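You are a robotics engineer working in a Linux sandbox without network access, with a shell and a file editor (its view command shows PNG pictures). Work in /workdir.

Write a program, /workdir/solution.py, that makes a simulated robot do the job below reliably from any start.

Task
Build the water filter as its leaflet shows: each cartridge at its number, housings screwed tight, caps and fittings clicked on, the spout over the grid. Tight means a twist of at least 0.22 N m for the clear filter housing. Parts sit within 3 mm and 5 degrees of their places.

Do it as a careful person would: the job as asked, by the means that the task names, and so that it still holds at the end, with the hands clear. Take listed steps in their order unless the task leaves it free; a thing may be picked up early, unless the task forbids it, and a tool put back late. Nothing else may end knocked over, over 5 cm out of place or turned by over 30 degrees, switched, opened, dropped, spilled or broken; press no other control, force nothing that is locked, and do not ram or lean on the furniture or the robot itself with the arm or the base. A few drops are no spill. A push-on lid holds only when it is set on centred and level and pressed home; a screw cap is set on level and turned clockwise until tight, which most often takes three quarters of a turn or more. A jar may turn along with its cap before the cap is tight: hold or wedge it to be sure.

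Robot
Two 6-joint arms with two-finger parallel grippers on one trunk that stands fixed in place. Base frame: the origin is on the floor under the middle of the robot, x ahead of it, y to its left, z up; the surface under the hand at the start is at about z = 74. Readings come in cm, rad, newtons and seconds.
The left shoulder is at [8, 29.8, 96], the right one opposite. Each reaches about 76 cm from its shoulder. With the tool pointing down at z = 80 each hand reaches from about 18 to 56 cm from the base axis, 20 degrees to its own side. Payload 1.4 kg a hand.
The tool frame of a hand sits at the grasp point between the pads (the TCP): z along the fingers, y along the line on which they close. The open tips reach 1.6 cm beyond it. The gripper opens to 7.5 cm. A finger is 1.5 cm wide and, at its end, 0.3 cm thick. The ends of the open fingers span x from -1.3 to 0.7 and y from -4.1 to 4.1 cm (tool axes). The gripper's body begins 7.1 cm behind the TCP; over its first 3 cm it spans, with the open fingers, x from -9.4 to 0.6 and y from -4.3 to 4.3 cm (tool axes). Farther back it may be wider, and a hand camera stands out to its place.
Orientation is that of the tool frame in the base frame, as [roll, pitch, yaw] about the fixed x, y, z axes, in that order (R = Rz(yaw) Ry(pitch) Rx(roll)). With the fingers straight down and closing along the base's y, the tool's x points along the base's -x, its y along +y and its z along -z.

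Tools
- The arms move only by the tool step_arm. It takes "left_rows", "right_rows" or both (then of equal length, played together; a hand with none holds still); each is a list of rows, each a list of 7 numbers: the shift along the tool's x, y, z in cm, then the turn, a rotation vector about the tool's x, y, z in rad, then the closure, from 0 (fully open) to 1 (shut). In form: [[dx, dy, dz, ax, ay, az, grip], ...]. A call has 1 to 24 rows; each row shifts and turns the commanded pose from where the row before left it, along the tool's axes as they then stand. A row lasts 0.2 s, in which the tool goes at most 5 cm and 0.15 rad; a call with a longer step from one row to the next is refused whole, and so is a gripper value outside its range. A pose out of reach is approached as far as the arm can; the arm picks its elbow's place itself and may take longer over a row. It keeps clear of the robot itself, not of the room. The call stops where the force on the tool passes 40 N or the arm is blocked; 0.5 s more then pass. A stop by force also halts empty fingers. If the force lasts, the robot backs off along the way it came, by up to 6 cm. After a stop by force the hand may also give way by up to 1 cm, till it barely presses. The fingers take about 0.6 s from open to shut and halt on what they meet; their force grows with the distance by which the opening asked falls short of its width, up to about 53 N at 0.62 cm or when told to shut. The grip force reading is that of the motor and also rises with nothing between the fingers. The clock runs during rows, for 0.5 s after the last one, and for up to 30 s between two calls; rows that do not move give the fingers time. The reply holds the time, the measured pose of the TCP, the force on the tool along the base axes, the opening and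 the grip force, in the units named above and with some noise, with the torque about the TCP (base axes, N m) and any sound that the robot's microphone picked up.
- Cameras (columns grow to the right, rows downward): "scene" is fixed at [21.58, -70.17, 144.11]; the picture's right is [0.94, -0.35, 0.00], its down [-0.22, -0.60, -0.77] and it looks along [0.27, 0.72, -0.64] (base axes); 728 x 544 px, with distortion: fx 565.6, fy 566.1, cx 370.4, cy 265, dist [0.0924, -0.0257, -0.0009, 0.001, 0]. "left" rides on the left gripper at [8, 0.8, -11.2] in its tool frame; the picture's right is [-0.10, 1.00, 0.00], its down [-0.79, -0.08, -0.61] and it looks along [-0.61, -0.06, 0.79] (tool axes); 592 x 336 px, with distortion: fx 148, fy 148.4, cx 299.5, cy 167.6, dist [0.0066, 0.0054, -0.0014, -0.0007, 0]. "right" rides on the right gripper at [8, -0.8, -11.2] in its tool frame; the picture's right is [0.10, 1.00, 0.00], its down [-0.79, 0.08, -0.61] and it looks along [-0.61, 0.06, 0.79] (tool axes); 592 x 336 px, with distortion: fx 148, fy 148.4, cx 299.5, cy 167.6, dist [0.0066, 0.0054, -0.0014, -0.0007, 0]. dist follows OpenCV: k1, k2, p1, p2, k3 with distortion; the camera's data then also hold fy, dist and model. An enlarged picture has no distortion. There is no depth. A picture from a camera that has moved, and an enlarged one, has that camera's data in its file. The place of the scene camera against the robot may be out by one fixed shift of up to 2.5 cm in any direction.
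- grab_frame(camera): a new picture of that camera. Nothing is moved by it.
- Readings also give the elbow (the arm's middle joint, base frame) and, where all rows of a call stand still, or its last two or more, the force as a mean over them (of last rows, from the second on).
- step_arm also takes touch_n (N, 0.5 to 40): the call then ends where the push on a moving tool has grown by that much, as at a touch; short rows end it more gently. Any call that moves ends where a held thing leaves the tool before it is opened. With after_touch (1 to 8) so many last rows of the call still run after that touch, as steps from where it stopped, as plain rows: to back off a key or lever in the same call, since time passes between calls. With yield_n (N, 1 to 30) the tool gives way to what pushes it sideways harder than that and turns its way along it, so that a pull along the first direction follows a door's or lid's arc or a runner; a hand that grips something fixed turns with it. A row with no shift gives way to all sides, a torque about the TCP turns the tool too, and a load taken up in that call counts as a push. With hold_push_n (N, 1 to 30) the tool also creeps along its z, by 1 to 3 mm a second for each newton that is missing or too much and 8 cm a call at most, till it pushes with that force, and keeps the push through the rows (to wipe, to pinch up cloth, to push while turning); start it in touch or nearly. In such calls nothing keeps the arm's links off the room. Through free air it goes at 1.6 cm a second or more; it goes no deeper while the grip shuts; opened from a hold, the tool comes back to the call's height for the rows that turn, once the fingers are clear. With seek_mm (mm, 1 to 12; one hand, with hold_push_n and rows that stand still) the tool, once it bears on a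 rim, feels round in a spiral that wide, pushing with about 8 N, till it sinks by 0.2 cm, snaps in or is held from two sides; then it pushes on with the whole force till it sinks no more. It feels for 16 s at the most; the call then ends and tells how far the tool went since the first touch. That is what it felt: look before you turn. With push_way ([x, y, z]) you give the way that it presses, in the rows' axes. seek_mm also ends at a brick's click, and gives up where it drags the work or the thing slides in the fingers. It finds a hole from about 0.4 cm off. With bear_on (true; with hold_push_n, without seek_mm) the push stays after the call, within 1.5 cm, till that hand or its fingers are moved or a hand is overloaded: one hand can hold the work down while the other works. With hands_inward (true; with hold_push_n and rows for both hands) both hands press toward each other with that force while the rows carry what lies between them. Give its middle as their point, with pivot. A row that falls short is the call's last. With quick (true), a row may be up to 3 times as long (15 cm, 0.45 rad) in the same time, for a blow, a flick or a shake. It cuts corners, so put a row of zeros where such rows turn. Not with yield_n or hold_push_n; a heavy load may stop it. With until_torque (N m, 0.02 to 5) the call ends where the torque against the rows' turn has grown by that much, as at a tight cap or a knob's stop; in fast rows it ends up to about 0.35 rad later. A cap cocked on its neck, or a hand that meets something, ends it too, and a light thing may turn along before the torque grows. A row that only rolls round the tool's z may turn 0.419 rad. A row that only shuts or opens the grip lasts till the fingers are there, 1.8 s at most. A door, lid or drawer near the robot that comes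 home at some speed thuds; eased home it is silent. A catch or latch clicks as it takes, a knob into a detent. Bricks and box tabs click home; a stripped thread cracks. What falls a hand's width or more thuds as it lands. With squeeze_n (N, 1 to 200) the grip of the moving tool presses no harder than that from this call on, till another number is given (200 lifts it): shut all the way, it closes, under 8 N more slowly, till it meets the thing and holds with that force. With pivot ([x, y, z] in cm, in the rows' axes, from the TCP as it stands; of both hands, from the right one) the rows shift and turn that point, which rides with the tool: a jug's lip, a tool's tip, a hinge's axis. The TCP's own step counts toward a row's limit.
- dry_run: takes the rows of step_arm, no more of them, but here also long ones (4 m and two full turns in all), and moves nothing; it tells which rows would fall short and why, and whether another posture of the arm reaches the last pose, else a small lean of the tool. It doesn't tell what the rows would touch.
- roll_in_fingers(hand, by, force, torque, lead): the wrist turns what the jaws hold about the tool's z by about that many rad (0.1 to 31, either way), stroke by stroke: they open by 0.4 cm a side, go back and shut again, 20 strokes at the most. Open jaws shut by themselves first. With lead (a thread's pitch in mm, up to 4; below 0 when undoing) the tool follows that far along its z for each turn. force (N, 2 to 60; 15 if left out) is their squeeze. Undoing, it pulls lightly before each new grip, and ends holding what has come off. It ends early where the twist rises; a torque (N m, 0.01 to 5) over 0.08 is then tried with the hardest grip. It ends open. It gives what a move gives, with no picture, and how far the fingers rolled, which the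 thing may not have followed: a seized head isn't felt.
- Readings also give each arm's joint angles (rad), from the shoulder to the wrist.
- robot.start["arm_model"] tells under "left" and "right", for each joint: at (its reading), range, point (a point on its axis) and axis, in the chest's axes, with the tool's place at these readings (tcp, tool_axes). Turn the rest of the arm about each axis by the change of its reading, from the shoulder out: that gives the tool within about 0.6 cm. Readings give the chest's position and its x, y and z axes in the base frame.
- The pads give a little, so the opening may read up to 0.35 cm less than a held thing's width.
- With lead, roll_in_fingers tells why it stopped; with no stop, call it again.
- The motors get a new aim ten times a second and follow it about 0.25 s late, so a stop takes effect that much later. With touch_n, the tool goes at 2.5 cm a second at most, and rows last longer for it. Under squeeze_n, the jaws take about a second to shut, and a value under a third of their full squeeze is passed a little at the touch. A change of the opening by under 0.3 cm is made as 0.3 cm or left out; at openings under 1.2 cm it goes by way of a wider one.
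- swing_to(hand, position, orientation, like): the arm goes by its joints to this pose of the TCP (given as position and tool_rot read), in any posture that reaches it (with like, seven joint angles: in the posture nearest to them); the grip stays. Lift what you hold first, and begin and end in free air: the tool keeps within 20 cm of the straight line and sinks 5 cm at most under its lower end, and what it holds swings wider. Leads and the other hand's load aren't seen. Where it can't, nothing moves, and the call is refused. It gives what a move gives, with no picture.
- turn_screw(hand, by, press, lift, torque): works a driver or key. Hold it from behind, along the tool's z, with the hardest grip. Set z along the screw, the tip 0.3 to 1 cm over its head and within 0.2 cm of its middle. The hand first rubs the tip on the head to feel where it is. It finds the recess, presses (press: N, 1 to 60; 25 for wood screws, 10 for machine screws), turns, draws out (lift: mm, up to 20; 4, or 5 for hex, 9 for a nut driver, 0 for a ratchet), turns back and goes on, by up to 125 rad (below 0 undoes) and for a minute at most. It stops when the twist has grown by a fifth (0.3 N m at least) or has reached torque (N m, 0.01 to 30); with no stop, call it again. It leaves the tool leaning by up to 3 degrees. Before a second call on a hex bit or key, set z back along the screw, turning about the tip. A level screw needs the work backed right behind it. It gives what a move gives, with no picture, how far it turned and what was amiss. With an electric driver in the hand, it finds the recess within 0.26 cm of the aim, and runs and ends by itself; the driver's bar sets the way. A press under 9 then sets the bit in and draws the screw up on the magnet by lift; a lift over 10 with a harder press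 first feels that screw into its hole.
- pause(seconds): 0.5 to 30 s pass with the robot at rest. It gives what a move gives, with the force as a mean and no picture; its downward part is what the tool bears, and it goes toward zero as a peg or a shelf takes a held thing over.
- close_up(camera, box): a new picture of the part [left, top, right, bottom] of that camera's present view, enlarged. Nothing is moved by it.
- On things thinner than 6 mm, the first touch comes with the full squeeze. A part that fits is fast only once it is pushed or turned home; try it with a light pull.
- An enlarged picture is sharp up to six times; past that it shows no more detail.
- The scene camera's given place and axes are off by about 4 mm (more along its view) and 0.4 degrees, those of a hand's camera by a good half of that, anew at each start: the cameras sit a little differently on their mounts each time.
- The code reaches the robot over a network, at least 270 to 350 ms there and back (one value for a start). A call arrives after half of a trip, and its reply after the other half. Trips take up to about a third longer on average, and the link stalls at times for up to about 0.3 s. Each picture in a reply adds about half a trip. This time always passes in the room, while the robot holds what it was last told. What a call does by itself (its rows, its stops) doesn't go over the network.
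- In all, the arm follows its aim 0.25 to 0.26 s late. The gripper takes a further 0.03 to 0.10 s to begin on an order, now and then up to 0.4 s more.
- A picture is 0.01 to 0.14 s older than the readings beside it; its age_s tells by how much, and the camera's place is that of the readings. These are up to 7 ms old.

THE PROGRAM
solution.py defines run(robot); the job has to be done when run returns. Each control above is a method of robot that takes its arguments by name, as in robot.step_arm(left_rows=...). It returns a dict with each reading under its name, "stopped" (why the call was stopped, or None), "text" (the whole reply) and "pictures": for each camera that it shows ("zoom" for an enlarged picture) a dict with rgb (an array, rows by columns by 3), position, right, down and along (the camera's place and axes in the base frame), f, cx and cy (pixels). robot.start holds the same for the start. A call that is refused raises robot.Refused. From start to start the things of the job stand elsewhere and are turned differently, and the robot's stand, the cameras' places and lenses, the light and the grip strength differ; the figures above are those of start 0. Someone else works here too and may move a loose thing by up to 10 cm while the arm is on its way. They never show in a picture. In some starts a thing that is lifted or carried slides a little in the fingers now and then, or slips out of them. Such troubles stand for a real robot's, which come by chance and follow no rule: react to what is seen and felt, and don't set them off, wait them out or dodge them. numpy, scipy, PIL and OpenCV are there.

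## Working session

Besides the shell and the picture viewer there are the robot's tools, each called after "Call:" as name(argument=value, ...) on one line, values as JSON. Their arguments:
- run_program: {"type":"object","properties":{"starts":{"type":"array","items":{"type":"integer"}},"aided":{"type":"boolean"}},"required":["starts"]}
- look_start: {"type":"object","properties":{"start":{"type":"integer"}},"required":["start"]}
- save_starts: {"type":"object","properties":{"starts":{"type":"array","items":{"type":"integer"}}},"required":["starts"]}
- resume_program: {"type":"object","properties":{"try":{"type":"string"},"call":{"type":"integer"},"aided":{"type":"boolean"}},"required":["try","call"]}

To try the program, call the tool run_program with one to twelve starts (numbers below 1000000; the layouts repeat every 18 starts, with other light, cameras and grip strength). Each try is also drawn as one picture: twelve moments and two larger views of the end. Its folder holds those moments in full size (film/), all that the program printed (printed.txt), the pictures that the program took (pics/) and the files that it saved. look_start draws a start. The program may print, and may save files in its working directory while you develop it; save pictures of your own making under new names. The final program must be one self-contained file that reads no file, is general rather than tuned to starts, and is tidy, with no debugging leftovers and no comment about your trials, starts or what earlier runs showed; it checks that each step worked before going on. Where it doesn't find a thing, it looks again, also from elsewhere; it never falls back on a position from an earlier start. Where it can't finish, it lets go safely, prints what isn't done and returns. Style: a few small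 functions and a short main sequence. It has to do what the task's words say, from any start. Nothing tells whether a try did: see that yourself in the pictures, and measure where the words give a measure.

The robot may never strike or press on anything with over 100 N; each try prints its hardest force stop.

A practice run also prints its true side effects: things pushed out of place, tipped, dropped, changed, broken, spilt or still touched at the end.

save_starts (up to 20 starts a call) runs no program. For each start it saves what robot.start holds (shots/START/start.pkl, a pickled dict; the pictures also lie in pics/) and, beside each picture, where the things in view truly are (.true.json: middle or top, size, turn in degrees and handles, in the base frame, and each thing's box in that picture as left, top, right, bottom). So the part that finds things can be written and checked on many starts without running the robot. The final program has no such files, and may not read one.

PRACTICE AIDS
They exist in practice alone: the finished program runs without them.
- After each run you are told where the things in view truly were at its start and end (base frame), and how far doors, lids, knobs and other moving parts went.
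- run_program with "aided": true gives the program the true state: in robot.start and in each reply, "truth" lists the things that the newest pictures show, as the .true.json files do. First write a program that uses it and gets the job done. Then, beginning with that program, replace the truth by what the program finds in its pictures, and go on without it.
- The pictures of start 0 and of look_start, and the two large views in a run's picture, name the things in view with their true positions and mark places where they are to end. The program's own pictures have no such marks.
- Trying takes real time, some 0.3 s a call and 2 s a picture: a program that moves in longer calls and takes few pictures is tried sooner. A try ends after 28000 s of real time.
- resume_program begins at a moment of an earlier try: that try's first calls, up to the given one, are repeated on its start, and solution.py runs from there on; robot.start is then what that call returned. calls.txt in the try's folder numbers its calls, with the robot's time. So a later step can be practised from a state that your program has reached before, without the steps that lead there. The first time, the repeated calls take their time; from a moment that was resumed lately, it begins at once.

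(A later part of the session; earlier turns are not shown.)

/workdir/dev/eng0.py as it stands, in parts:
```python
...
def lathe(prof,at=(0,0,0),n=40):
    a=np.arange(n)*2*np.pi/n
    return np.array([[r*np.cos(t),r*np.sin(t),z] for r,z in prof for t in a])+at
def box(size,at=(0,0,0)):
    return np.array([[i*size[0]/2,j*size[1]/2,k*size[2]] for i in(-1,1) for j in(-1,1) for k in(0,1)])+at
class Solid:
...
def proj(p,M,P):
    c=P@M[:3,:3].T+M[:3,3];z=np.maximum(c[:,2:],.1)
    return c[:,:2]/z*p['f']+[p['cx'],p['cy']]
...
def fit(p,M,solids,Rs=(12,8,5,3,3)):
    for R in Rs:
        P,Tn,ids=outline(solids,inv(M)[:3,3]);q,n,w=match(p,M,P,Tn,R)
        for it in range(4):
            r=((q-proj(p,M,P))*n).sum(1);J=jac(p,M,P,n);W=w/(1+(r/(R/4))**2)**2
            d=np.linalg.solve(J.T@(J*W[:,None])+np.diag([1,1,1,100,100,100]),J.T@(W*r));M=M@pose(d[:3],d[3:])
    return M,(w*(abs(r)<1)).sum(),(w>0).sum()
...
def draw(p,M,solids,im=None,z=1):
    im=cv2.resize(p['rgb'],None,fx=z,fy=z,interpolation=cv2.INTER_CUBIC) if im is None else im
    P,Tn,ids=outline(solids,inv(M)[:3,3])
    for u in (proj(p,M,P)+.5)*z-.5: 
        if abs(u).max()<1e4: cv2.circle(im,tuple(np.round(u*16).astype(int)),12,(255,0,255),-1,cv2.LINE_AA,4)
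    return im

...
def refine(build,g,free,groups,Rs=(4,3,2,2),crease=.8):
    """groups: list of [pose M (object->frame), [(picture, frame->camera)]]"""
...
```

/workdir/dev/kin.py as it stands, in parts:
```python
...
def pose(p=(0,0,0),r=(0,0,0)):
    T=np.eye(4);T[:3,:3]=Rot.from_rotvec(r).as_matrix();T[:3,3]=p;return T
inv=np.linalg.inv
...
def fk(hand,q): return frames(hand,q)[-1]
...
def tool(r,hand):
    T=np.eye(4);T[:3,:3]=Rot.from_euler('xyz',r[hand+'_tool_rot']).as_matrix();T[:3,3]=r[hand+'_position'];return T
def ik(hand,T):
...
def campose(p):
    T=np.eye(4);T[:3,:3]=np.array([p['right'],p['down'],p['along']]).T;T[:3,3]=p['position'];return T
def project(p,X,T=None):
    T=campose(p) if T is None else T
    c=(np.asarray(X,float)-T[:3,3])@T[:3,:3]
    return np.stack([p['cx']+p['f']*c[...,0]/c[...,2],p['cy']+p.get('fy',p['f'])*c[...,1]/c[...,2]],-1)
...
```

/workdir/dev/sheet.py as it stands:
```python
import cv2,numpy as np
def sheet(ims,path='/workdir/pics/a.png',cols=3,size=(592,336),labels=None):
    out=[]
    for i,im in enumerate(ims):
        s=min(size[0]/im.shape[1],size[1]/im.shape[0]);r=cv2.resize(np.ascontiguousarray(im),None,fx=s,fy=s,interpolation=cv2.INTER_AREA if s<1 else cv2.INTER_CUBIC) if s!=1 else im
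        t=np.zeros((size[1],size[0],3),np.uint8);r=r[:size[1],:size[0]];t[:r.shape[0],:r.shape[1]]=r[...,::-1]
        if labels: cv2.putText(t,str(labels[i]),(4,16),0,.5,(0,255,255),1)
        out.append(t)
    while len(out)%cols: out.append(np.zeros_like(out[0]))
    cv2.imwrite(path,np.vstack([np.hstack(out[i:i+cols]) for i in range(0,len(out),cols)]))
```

View /workdir/pics/a.png

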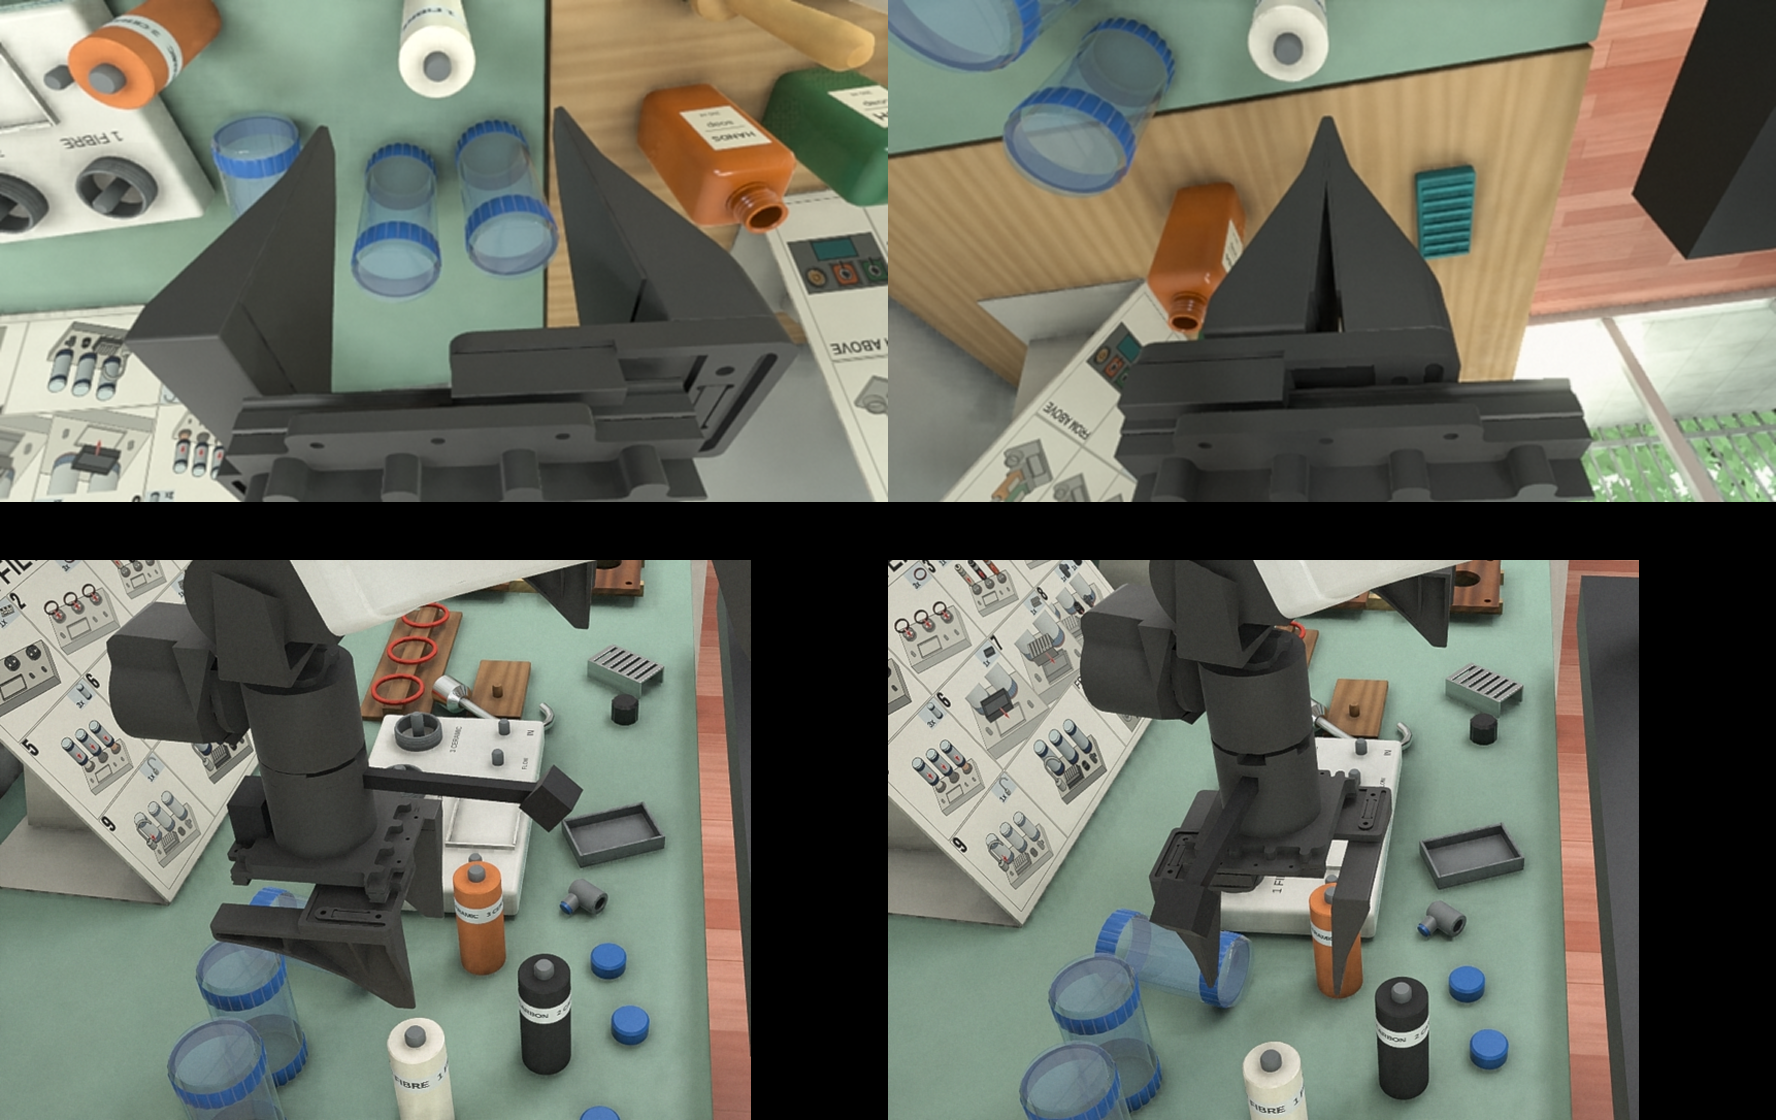

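```bash
cd /workdir/dev; cat > /tmp/g1.py <<'E'
import sys;sys.path.insert(0,'/workdir/dev')
from eng0 import *
from sheet import sheet
L=pickle.load(open('/workdir/runs/006_start1/log.pkl','rb'))
P=L['pics']
def grid(im,z=3):
    im=cv2.resize(np.clip(im.astype(float)**.7*255**.3,0,255).astype(np.uint8),None,fx=z,fy=z,interpolation=cv2.INTER_CUBIC);return im
ims=[grid(P[i][2]['rgb'],1) for i in (0,1,2,4,5,6,7,8,9,10,11,12)]
sheet(ims,cols=4,size=(500,373),labels=(0,1,2,4,5,6,7,8,9,10,11,12))
print(L['start']['pictures']['scene']['position'])
import json,collections
for s in range(18):
    t=json.load(open(f'/workdir/shots/{s}/pics/000_scene.true.json'))
    t=t if isinstance(t,list) else t.get('things',t)
    if s==0: print(t[0])
    print(s,[(x['name'].split()[-1][:4],round(x.get('tilt',0))) for x in t if abs(x.get('tilt',0))>2])
E
python /tmp/g1.py; cat /tmp/c1.py
```

```text
[ 24.58  68.34 140.12]
{'name': 'red seal ring', 'centre': [57.2, -20.2, 76.0], 'size': [5.9, 5.9, 0.5], 'yaw': -87.0, 'tilt': 0, 'foot_top_z': [75.8, 76.3], 'box': [461, 342, 500, 372]}
0 [('hous', 90), ('spou', 94)]
1 [('hous', 90), ('spou', 90)]
2 [('hous', 90), ('hous', 90), ('spou', 104)]
3 [('hous', 90), ('hous', 90), ('spou', 90)]
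4 [('hous', 90), ('spou', 90)]
5 [('hous', 90), ('hous', 90), ('spou', 99)]
6 [('hous', 90), ('hous', 90), ('spou', 90)]
7 [('hous', 90), ('hous', 90)]
8 [('hous', 90), ('hous', 90), ('spou', 93)]
9 [('hous', 90), ('hous', 90), ('hous', 90), ('spou', 86)]
10 [('ring', 151), ('hous', 90), ('hous', 90), ('spou', 92)]
11 [('hous', 90), ('hous', 90), ('spou', 89)]
12 [('hous', 90), ('hous', 90), ('spou', 100)]
13 [('hous', 90), ('hous', 90), ('spou', 89)]
14 [('hous', 90), ('spou', 92)]
15 [('hous', 90), ('hous', 90), ('hous', 90), ('spou', 89)]
16 [('hous', 90), ('hous', 90), ('spou', 97)]
17 [('spou', 103)]
import sys;sys.path.insert(0,'/workdir/dev')
from kin import *
from scipy.optimize import least_squares
g,out=pickle.load(open('/workdir/dev/cal.pkl','rb'))
def torque(h,q):
    F=frames(h,q);m=[(2,(0,0,13),1.0),(2,(0,0,26.4),.4),(3,(12,0,4),.7),(4,(4,0,0),.4),(6,(5,0,0),1.0)]
    com=[(F[1]@[0,0,13,1],1.2,1),(F[2]@[12,0,4,1],.9,2),(F[3]@[4,0,0,1],.4,3),(F[5]@[6,0,0,1],1.0,5)]
    ax=[F[0][:3,2],F[1][:3,1],F[2][:3,1],F[3][:3,1],-F[4][:3,2],F[5][:3,0]]
    return np.array([sum(np.cross(c[:3]-F[j][:3,3],[0,0,-9.8*w])@ax[j] for c,w,k in com if k>=j)/100 for j in range(6)])
for s in(0,1):
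  B,res=out[s]
  for h in SIDE:
    R=[r for r in res if r[0]==h and r[4]/r[5]>.6]
    Q=[ik(h,tool(r[1],h)) for r in R];mount=inv(tool(R[0][1],h))@R[0][2];TQ=[torque(h,q) for q in Q]
    Ct=[B@inv(r[3]) for r in R]
    def resid(x,mode):
        e=[];Bd=pose(B[:3,3])@pose((x[0],x[1],0),(0,0,x[2]))@pose(-B[:3,3])
        for q,t,C in zip(Q,TQ,Ct):
            dq=x[3:9]+(x[15:21]*t if mode>=2 else 0)+(x[21:27]*np.tanh(t/.1) if mode>=3 else 0)
            T=fk(h,q+dq)@(pose(x[9:12],x[12:15]) if mode>=1 else np.eye(4))
            D=inv(T)@Bd@C@inv(mount);e+=[*D[:3,3],*Rot.from_matrix(D[:3,:3]).as_rotvec()*20]
        return np.r_[e,x[:3]*.05,x[3:]*.05]
    e=resid(np.zeros(27),0)[:6*len(R)].reshape(-1,6);print(s,h,len(R),'raw mean',e.mean(0)[:3],np.degrees(e.mean(0)[3:]/20),'sd',e.std(0)[:3],np.degrees(e.std(0)[3:]/20))
    for mode in range(4):
        o=least_squares(resid,np.zeros(27),args=(mode,),loss='soft_l1',f_scale=.1);e=o.fun[:6*len(R)].reshape(-1,6);x=o.x
        print('  mode',mode,'sd',e.std(0)[:3],np.degrees(e.std(0)[3:]/20),'B',x[:2],np.degrees(x[2]).round(2),'dq',np.degrees(x[3:9]).round(2),'\n        mount',x[9:12],np.degrees(x[12:15]).round(2),'flex',np.degrees(x[15:21]).round(2),np.degrees(x[21:]).round(2))
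```

View /workdir/pics/a.png

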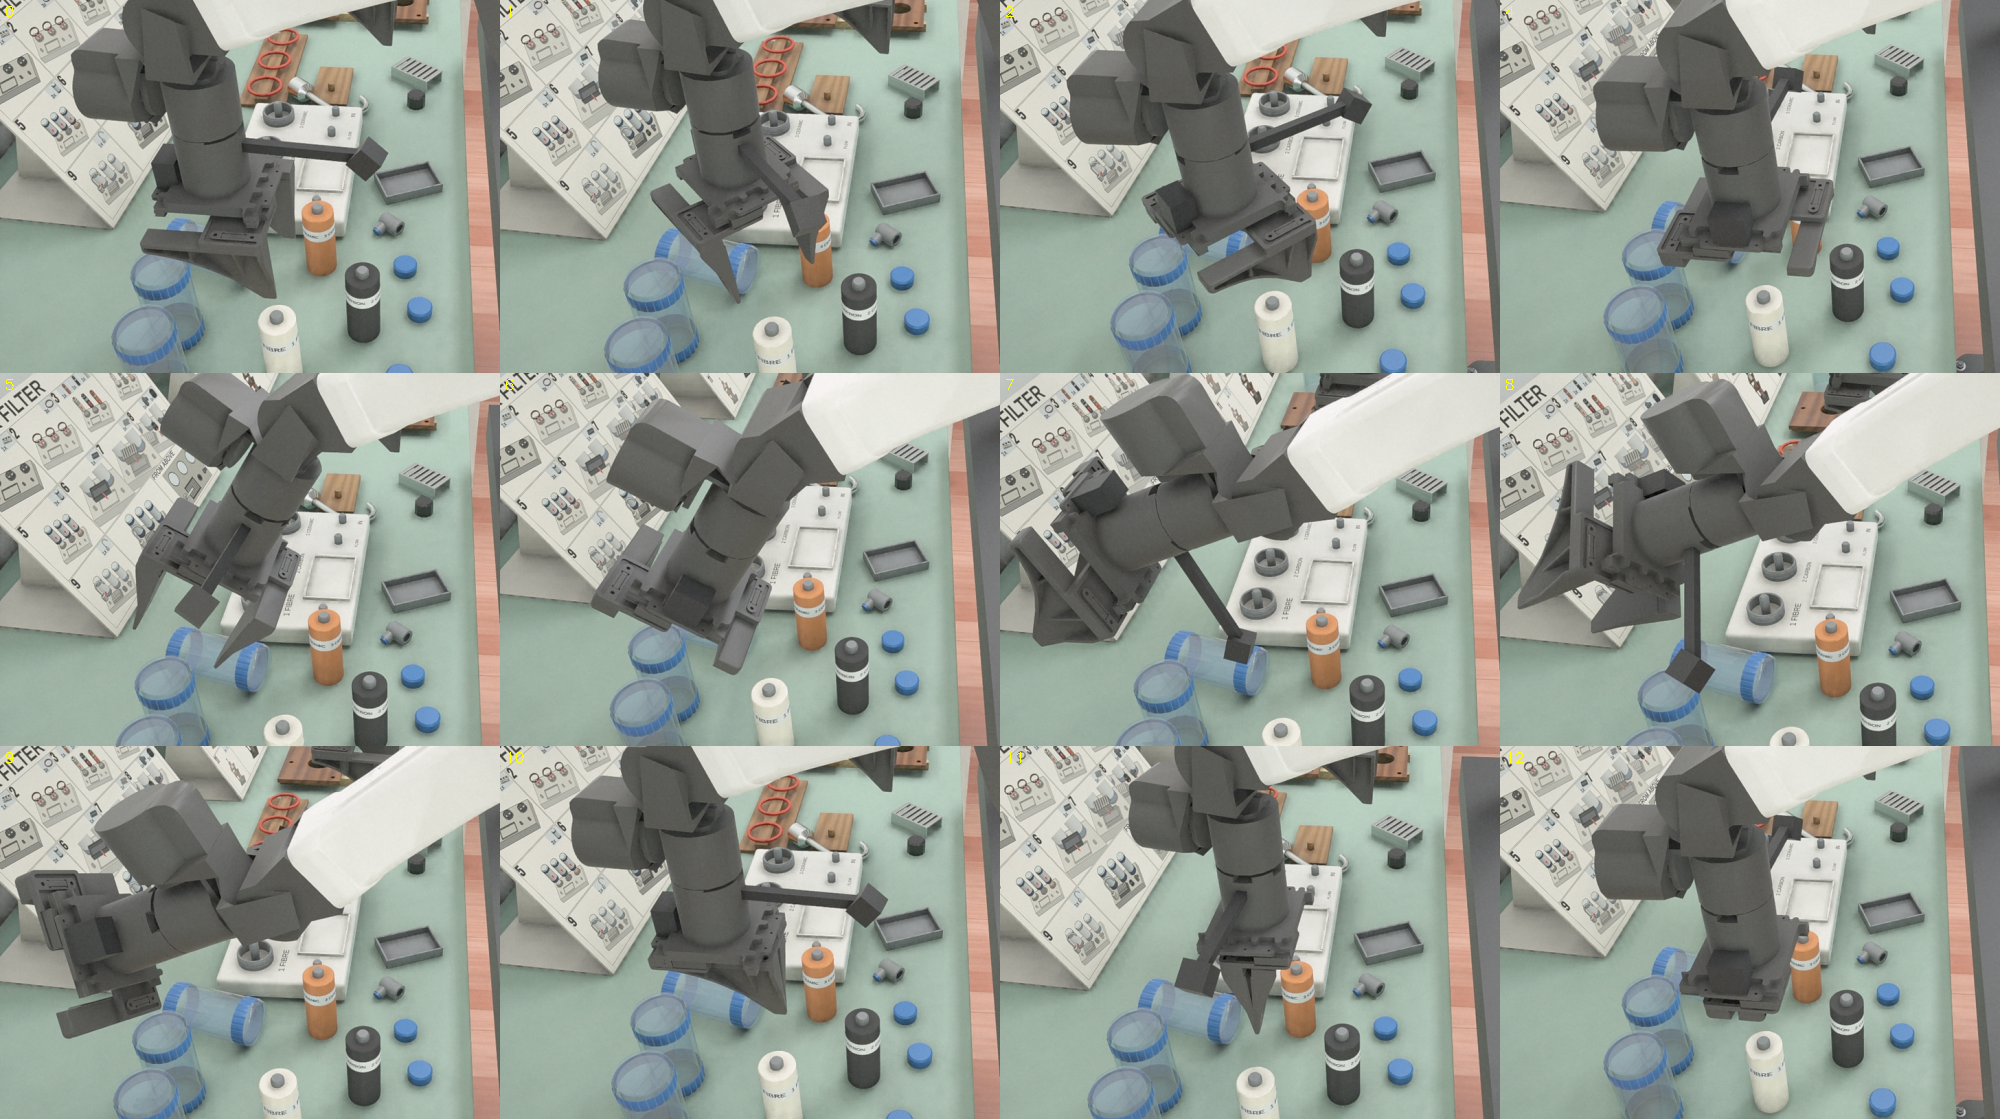

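```bash
cd /workdir/dev; cat > /tmp/g2.py <<'E'
import sys;sys.path.insert(0,'/workdir/dev')
from eng0 import *
from sheet import sheet
from scipy.optimize import minimize
from scipy import ndimage as ni
L=pickle.load(open('/workdir/runs/006_start1/log.pkl','rb'))
P=L['pics']
# silhouette fit: joint offsets + scene shift, with a rough model; then carve
def rough(w):
    pts=[]
    for s in(-1,1):
        for z,x0,x1,t in((1.5,-.4,.2,.2),(.5,-.8,.4,.4),(-1,-1.6,.5,.7),(-2.5,-3.5,.5,1.2),(-4,-6,.6,1.8),(-5.8,-9,.6,2.0)):
            for x in np.linspace(x0,x1,6):
                for y in (0.1,t): pts.append((x,s*(w/2+y),z))
    for a in np.arange(16)*np.pi/8:
        for z in(-10,-13,-16,-19): pts.append((-4.4+2.8*np.cos(a),2.8*np.sin(a),z))
    for d in np.array([[1,0,0],[0,1,0],[0,0,1],[-1,0,0],[0,-1,0],[0,0,-1]]): pts.append(np.array([8.6,.85,-12])+d*.9)
    return np.array(pts)
D=[];masks=[]
for h,r,z,_ in P:
    im=cv2.GaussianBlur(z['rgb'],(0,0),.7).astype(float);m=(im.max(2)<112)&(im.max(2)-im.min(2)<14);m=ni.binary_closing(m,iterations=1)
    masks.append(m);D.append((ni.distance_transform_edt(~m)-ni.distance_transform_edt(m)).astype(np.float32))
def poses(x): return [pose(x[6:9])@fk('left',ik('left',tool(r,'left'))+x[:6]/30) for h,r,z,_ in P]
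def cost(x):
    c=0
    for (h,r,z,_),d,T in zip(P,D,poses(x)):
        uv=project(z,rough(r['left_gripper_width'])@T[:3,:3].T+T[:3,3]);v=ni.map_coordinates(d,uv.T[::-1],order=1,mode='nearest');c+=np.log1p(np.exp(np.minimum(v,30)/2)).sum()
    return c+(x**2).sum()*3
o=minimize(cost,np.zeros(9),method='Powell',options=dict(xtol=.01,ftol=1e-4));print(o.x,o.fun,cost(np.zeros(9)))
Ts=poses(o.x);pickle.dump(Ts,open('/tmp/gT.pkl','wb'))
g=np.stack(np.meshgrid(np.arange(-14,12,.1),np.arange(-8,8,.1),np.arange(-22,3,.1),indexing='ij'),-1).astype(np.float32);V=np.zeros(g.shape[:3],np.uint8)
for (h,r,z,_),d,T in list(zip(P,D,Ts))[:10]:
    for i in range(len(g)):
        uv=project(z,g[i]@T[:3,:3].T+T[:3,3]).astype(np.float32);V[i]+=cv2.remap(d,uv[...,0],uv[...,1],cv2.INTER_LINEAR,borderMode=cv2.BORDER_REPLICATE)<1.5
def show(a,x0,y0):
    im=cv2.resize(np.dstack([np.clip((a.T.astype(int)-7)*85,0,255).astype(np.uint8)]*3),None,fx=3,fy=3,interpolation=cv2.INTER_NEAREST)
    for k in range(0,im.shape[1],30): im[:,k]=(255,0,0) if k==-x0*30 else (0,110,0) if (k//30+x0)%5 else (0,120,255)
    for k in range(0,im.shape[0],30): im[k]=(255,0,0) if k==-y0*30 else (0,110,0) if (k//30+y0)%5 else (0,120,255)
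    return im
sheet([show(V[:,:].max(1),-14,-22),show(V.max(0),-8,-22)],cols=2,size=(780,750))
E
time python /tmp/g2.py
```

```text
[ 0.302  0.655 -0.041  0.231 -1.106  1.041 -0.325 -1.499  0.228] 216.8678338986191 715.7420654296875
real	0m18.604s
user	0m17.741s
sys	0m0.758s
```

View /workdir/pics/a.png

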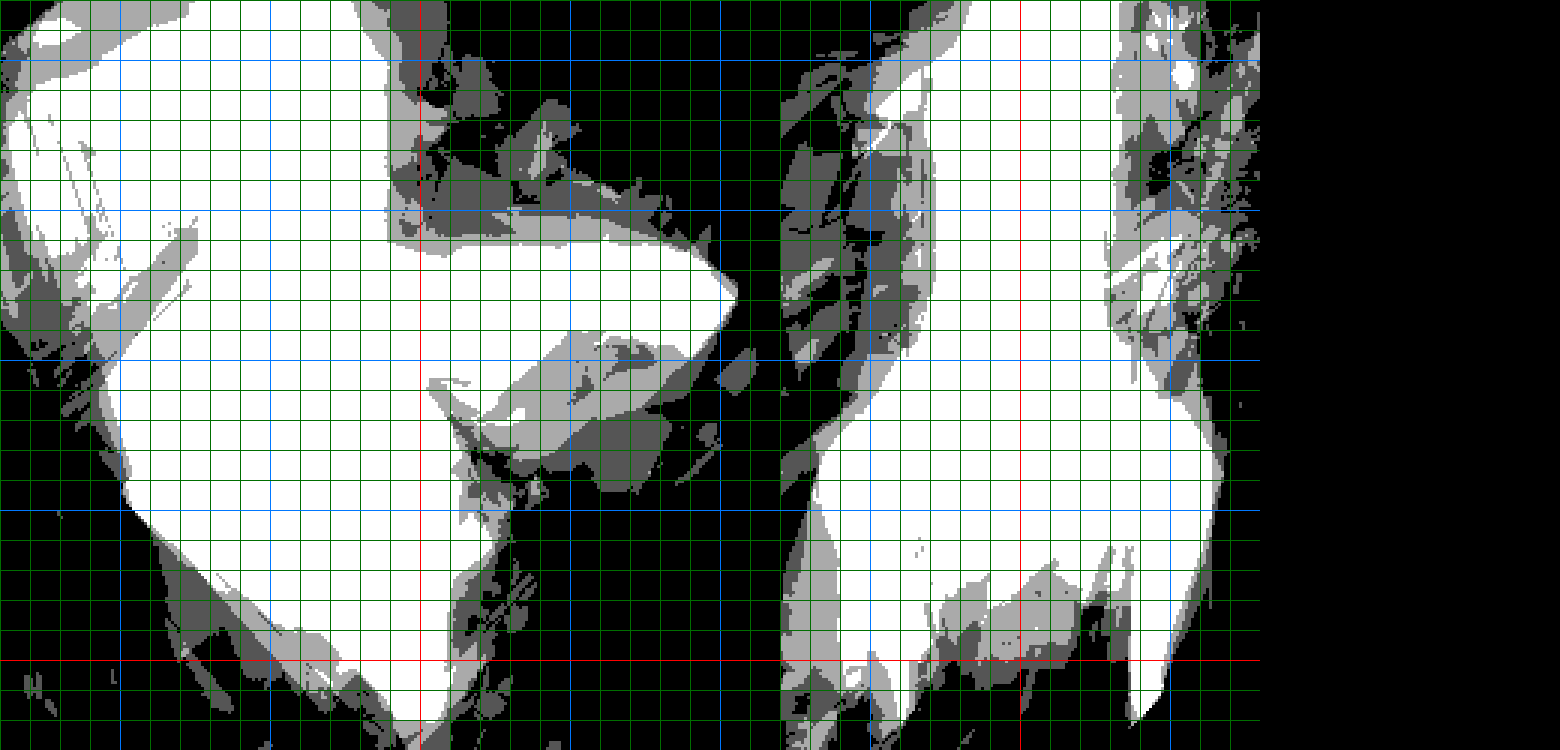

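```bash
cd /workdir/dev; cat > /tmp/g3.py <<'E'
import sys;sys.path.insert(0,'/workdir/dev')
from eng0 import *
from sheet import sheet
L=pickle.load(open('/workdir/runs/006_start1/log.pkl','rb'));P=L['pics'];Ts=pickle.load(open('/tmp/gT.pkl','rb'))
Z=[1.6,.4,-1.2,-3,-4.8,-6.6]
g=dict(a0=-.5,a1=-1.1,a2=-2.2,a3=-4.6,a4=-8.8,a5=-9.2,b0=.2,b1=.4,b2=.5,b3=.6,b4=.7,b5=.7,t0=.2,t1=.45,t2=.9,t3=1.6,t4=2.2,t5=2.3,i3=.05,i4=.15,i5=.2,z0=1.6,z4=-5.2,z5=-6.6,
  px0=-8.8,px1=.0,py=4.6,pz0=-9.4,pz1=-8.2,cr=2.85)
def build(g,w=7.5):
    S=[]
    z=[g['z0'],.4,-1.2,-3,g['z4'],g['z5']];I=[0,0,0,g['i3'],g['i4'],g['i5']]
    for s in(-1,1):
        ring=[np.array([[x,s*(w/2+y),z[k]] for x in(g[f'a{k}'],g[f'b{k}']) for y in(I[k],g[f't{k}'])]) for k in range(6)]
        for k in range(5):
            lo,hi=z[k+1],z[k]
            S.append(Solid(np.vstack(ring[k:k+2]),use=lambda E:(abs(E[:,1,2])>.1)|(E[:,0,2]>z[0]-.01)|(E[:,0,2]<z[-1]+.01)))
    S.append(Solid(box((g['px1']-g['px0'],2*g['py'],g['pz1']-g['pz0']),((g['px0']+g['px1'])/2,0,g['pz0']))))
    S.append(Solid(lathe([(g['cr'],-17),(g['cr'],-9.4)],(-4.4,0,0)),use=lambda E:abs(E[:,1,2])>.9))
    return S
G=[]
for (h,r,z,_),T in list(zip(P,Ts))[:10]:
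    z['img']=cv2.GaussianBlur(np.clip(z['rgb'].astype(np.float32),0,130),(0,0),.7)
    G.append([fit(z,inv(campose(z))@T,build(g),(8,5,4))[0],[(z,np.eye(4))]])
z=P[0][3];M=inv(campose(z))@tool(P[0][1],'left');z['img']=cv2.GaussianBlur(np.clip(z['rgb'].astype(np.float32),0,110),(0,0),.7)
free=[k for k in g if k not in('z0',)]
g=refine(build,g,free,G,(6,5,5,4,4,3,3,3),crease=.5)
pickle.dump(g,open('/tmp/gg.pkl','wb'))
S=build(g)
def crop(G):
    z=G[1][0][0];im=draw(z,G[0],S,z=2);c=proj(z,G[0],np.array([[-3.,0,-5]]))[0]*2;x,y=int(max(0,c[0]-330)),int(max(0,c[1]-250));return im[y:y+500,x:x+660]
sheet([crop(G[i]) for i in(0,1,5,7,8)]+[draw(z,M,S)],cols=3,size=(660,500))
E
time python /tmp/g3.py
```

```text
rms 0.58 {'a0': -0.451, 'a1': -1.28, 'a2': -2.794, 'a3': -4.87, 'a4': -8.884, 'a5': -9.101, 'b0': 0.723, 'b1': 0.705, 'b2': 0.662, 'b3': 0.692, 'b4': 0.649, 'b5': 0.793, 't0': 0.249, 't1': 0.49, 't2': 0.833, 't3': 1.562, 't4': 2.425, 't5': 2.295, 'i3': 0.172, 'i4': 0.26, 'i5': 0.198, 'z0': 1.6, 'z4': -5.052, 'z5': -6.498, 'px0': -8.671, 'px1': -0.007, 'py': 4.589, 'pz0': -9.164, 'pz1': -7.913, 'cr': 2.822}
real	0m11.467s
user	0m11.513s
sys	0m0.152s
```

View /workdir/pics/a.png

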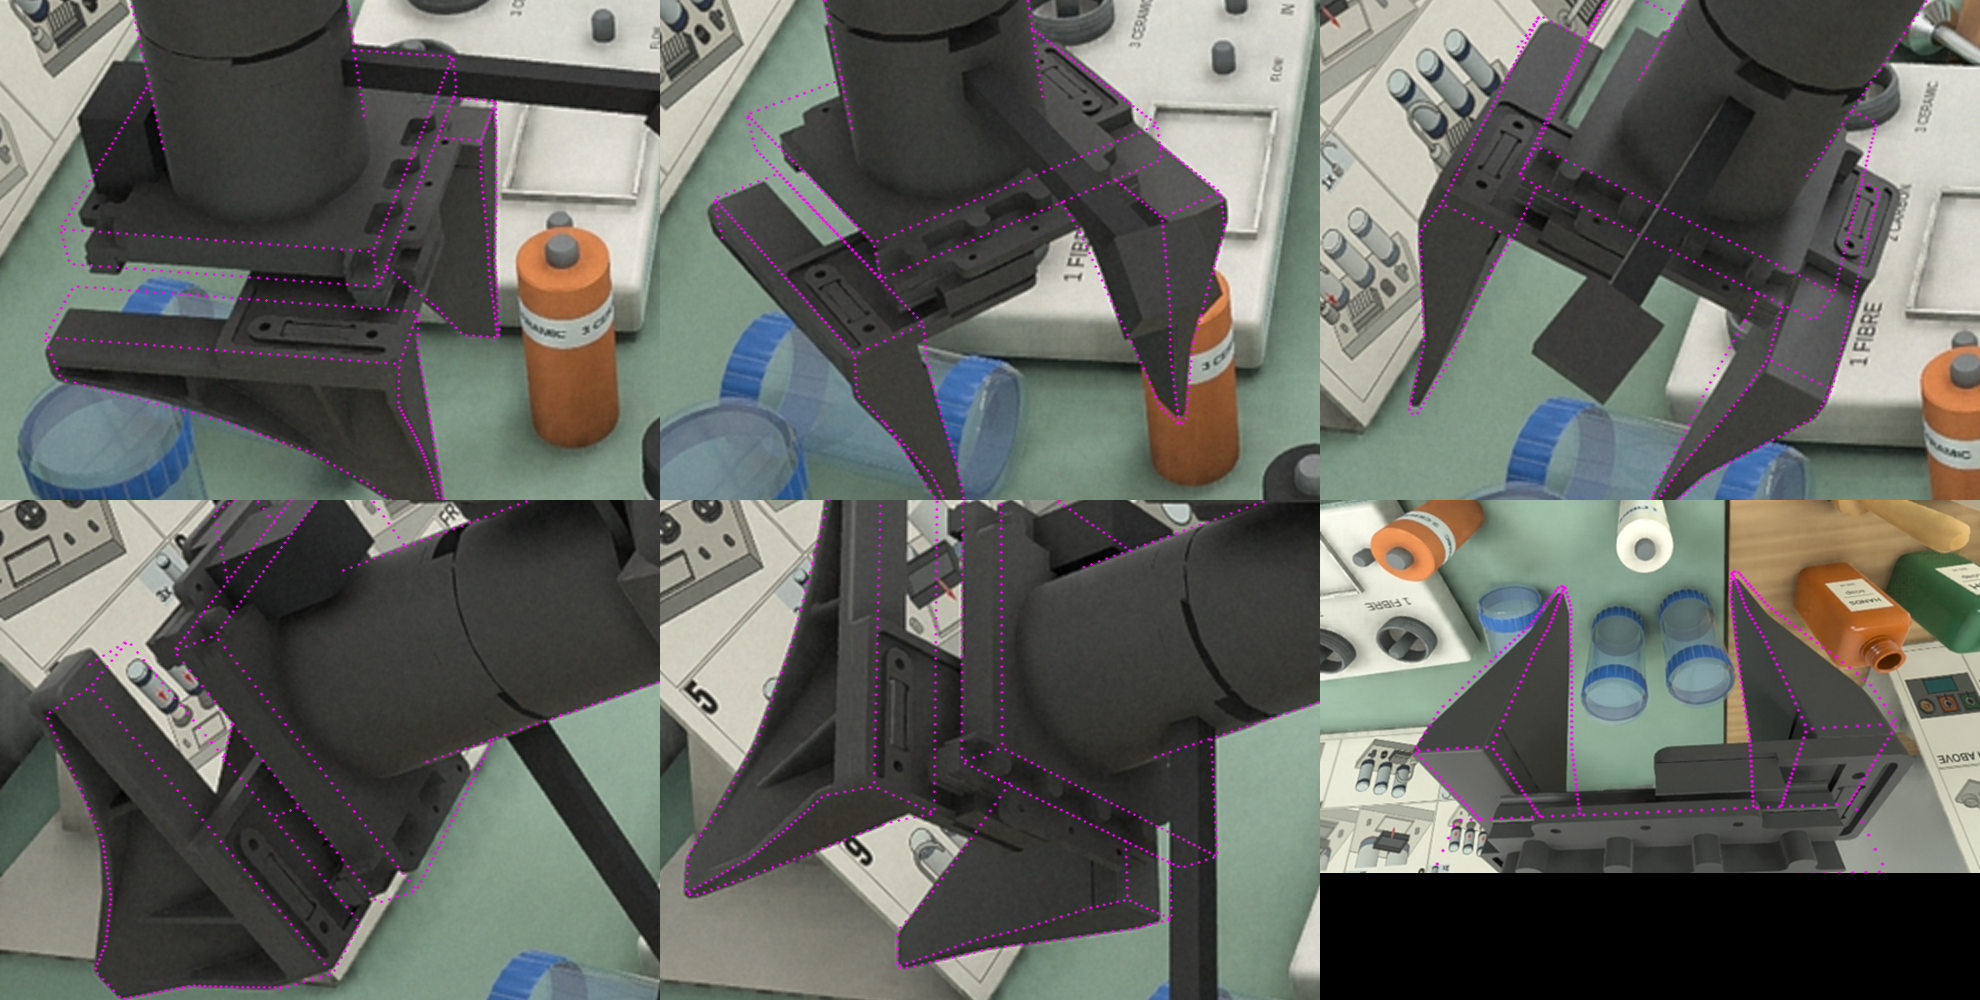

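```bash
cd /workdir/dev
cat > /tmp/g4.py <<'E'
import sys;sys.path.insert(0,'/workdir/dev')
from eng0 import *
from sheet import sheet
import json
for s in range(18):
    st=pickle.load(open(f'/workdir/shots/{s}/start.pkl','rb'));t=json.load(open(f'/workdir/shots/{s}/pics/000_scene.true.json'))
    t=t if isinstance(t,list) else t.get('things',t)
    R=np.mean([x['centre'] for x in t if 'ring' in x['name']],0)
    print(s,st['chest position'],np.array(st['chest axes'])[0],st['left_position'],st['right_position'],min(x['foot_top_z'][0] for x in t),R)
L=pickle.load(open('/workdir/runs/005_start0/log.pkl','rb'));print(L.keys());print([(v['hand'][0],v['name'][:12]) for v in L['views']])
L=pickle.load(open('/workdir/runs/005_start1/log.pkl','rb'));print([(v['hand'][0],v['name'][:12]) for v in L['views']])
E
python /tmp/g4.py
```

```text
0 [0.01, -0.01, 95.99] [1. 0. 0.] [29.18, 26.54, 102.0] [27.3, -2.51, 99.89] 73.8 [ 57.533 -28.6    76.   ]
1 [-0.01, 0.0, 96.0] [1. 0. 0.] [30.59, 13.43, 96.94] [30.41, -13.79, 96.97] 72.8 [ 52.033 -36.3    76.   ]
2 [0.0, 0.0, 95.99] [1. 0. 0.] [37.1, 21.0, 96.92] [28.98, -41.62, 96.84] 72.8 [ 60.933 -22.2    76.   ]
3 [0.01, -0.01, 96.01] [1. 0. 0.] [29.17, 36.39, 96.94] [27.3, -1.35, 99.57] 73.3 [ 47.  -16.3  76. ]
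4 [0.0, 0.01, 96.02] [1. 0. 0.] [31.98, 44.72, 96.91] [31.18, -35.77, 97.08] 72.8 [ 52.  -16.3  76. ]
5 [-0.0, 0.01, 95.99] [1. 0. 0.] [28.49, 17.5, 102.96] [25.87, -8.75, 101.43] 72.0 [ 53.2 -28.   76. ]
6 [0.0, 0.01, 96.0] [1. 0. 0.] [28.7, 27.49, 99.98] [30.37, -38.29, 99.15] 74.0 [ 51.633 -15.5    76.   ]
7 [-0.01, -0.0, 96.0] [1. 0. 0.] [33.47, 27.53, 96.94] [29.82, -39.35, 96.67] 74.0 [ 56.4   -21.233  76.   ]
8 [0.01, 0.0, 95.99] [1. 0. 0.] [21.39, 50.87, 96.89] [29.27, -40.44, 96.68] 74.0 [ 57.633 -21.8    76.   ]
9 [-0.01, -0.01, 95.99] [1. 0. 0.] [32.36, 22.65, 100.97] [26.46, -6.95, 96.97] 72.2 [ 48.1   -26.333  76.   ]
10 [0.0, 0.0, 96.01] [1. 0. 0.] [28.12, 18.3, 102.16] [27.07, -4.42, 99.39] 73.6 [ 52.467 -21.333  75.967]
11 [-0.01, -0.03, 95.99] [1. 0. 0.] [22.84, 49.79, 96.82] [26.08, -8.05, 99.16] 73.8 [ 52.5 -23.1  76. ]
12 [-0.01, -0.0, 95.98] [1. 0. 0.] [29.69, 15.34, 96.95] [31.65, -10.7, 96.96] 71.8 [ 58.7 -22.9  76. ]
13 [-0.01, -0.01, 96.0] [1. 0. 0.] [32.81, 22.34, 96.89] [31.25, -11.94, 97.0] 72.7 [ 57.  -26.3  76. ]
14 [0.0, -0.0, 95.99] [1. 0. 0.] [30.87, 28.69, 96.9] [29.56, -40.0, 96.71] 73.6 [ 55.8 -20.2  76. ]
15 [0.01, 0.0, 95.98] [1. 0. 0.] [25.35, 47.21, 102.11] [30.44, -13.98, 96.92] 73.9 [ 62.133 -26.9    76.   ]
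16 [-0.01, -0.01, 96.0] [1. 0. 0.] [29.66, 15.78, 101.76] [28.08, -42.91, 96.89] 72.8 [ 62.9   -20.733  76.   ]
17 [-0.01, 0.0, 96.0] [1. 0. 0.] [30.96, 12.65, 96.95] [37.0, -21.5, 96.94] 72.6 [ 52.267 -36.033  76.   ]
dict_keys(['start', 'views'])
[('s', 'red seal rin'), ('s', 'white filter'), ('s', 'red seal rin'), ('s', 'black filter'), ('s', 'red seal rin'), ('s', 'orange filte'), ('s', 'grey drip di'), ('s', 'steel drip g'), ('s', 'blue end cap'), ('s', 'clear filter'), ('s', 'blue end cap'), ('s', 'clear filter'), ('s', 'blue end cap'), ('s', 'clear filter'), ('s', 'curved spout'), ('s', 'black flow k'), ('s', 'elbow'), ('l', 'full'), ('l', 'white filter'), ('l', 'orange filte'), ('l', 'blue end cap'), ('l', 'blue end cap'), ('l', 'full'), ('l', 'white filter'), ('l', 'black filter'), ('l', 'clear filter'), ('l', 'blue end cap'), ('l', 'clear filter'), ('l', 'full'), ('l', 'white filter'), ('l', 'orange filte'), ('l', 'grey drip di'), ('l', 'full'), ('l', 'white filter'), ('l', 'clear filter'), ('l', 'clear filter'), ('l', 'clear filter'), ('l', 'full'), ('l', 'white filter'), ('l', 'black filter'), ('l', 'clear filter'), ('l', 'full'), ('l', 'black filter'), ('l', 'orange filte'), ('l', 'blue end cap'), ('l', 'blue end cap'), ('r', 'full'), ('r', 'steel drip g'), ('r', 'elbow'), ('r', 'full'), ('r', 'red seal rin'), ('r', 'red seal rin'), ('r', 'curved spout'), ('r', 'elbow'), ('r', 'full'), ('r', 'grey drip di'), ('r', 'curved spout'), ('r', 'black flow k'), ('r', 'elbow'), ('r', 'full'), ('r', 'red seal rin'), ('r', 'red seal rin'), ('r', 'red seal rin'), ('r', 'curved spout'), ('r', 'full'), ('r', 'red seal rin'), ('r', 'curved spout'), ('r', 'elbow'), ('r', 'full'), ('r', 'steel drip g'), ('r', 'elbow')]
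[('s', 'red seal rin'), ('s', 'white filter'), ('s', 'red seal rin'), ('s', 'black filter'), ('s', 'red seal rin'), ('s', 'orange filte'), ('s', 'grey drip di'), ('s', 'steel drip g'), ('s', 'blue end cap'), ('s', 'clear filter'), ('s', 'blue end cap'), ('s', 'clear filter'), ('s', 'blue end cap'), ('s', 'clear filter'), ('s', 'curved spout'), ('s', 'black flow k'), ('s', 'elbow'), ('l', 'full'), ('l', 'white filter'), ('l', 'black filter'), ('l', 'full'), ('l', 'white filter'), ('l', 'clear filter'), ('l', 'clear filter'), ('l', 'full'), ('l', 'white filter'), ('l', 'black filter'), ('l', 'orange filte'), ('l', 'elbow'), ('l', 'full'), ('l', 'clear filter'), ('l', 'clear filter'), ('l', 'full'), ('l', 'white filter'), ('l', 'clear filter'), ('l', 'clear filter'), ('l', 'clear filter'), ('l', 'full'), ('l', 'white filter'), ('l', 'black filter'), ('l', 'blue end cap'), ('r', 'full'), ('r', 'grey drip di'), ('r', 'curved spout'), ('r', 'full'), ('r', 'red seal rin'), ('r', 'red seal rin'), ('r', 'red seal rin'), ('r', 'curved spout'), ('r', 'full'), ('r', 'grey drip di'), ('r', 'blue end cap'), ('r', 'curved spout'), ('r', 'elbow'), ('r', 'full'), ('r', 'red seal rin'), ('r', 'full'), ('r', 'curved spout'), ('r', 'full'), ('r', 'curved spout'), ('r', 'black flow k')]
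```

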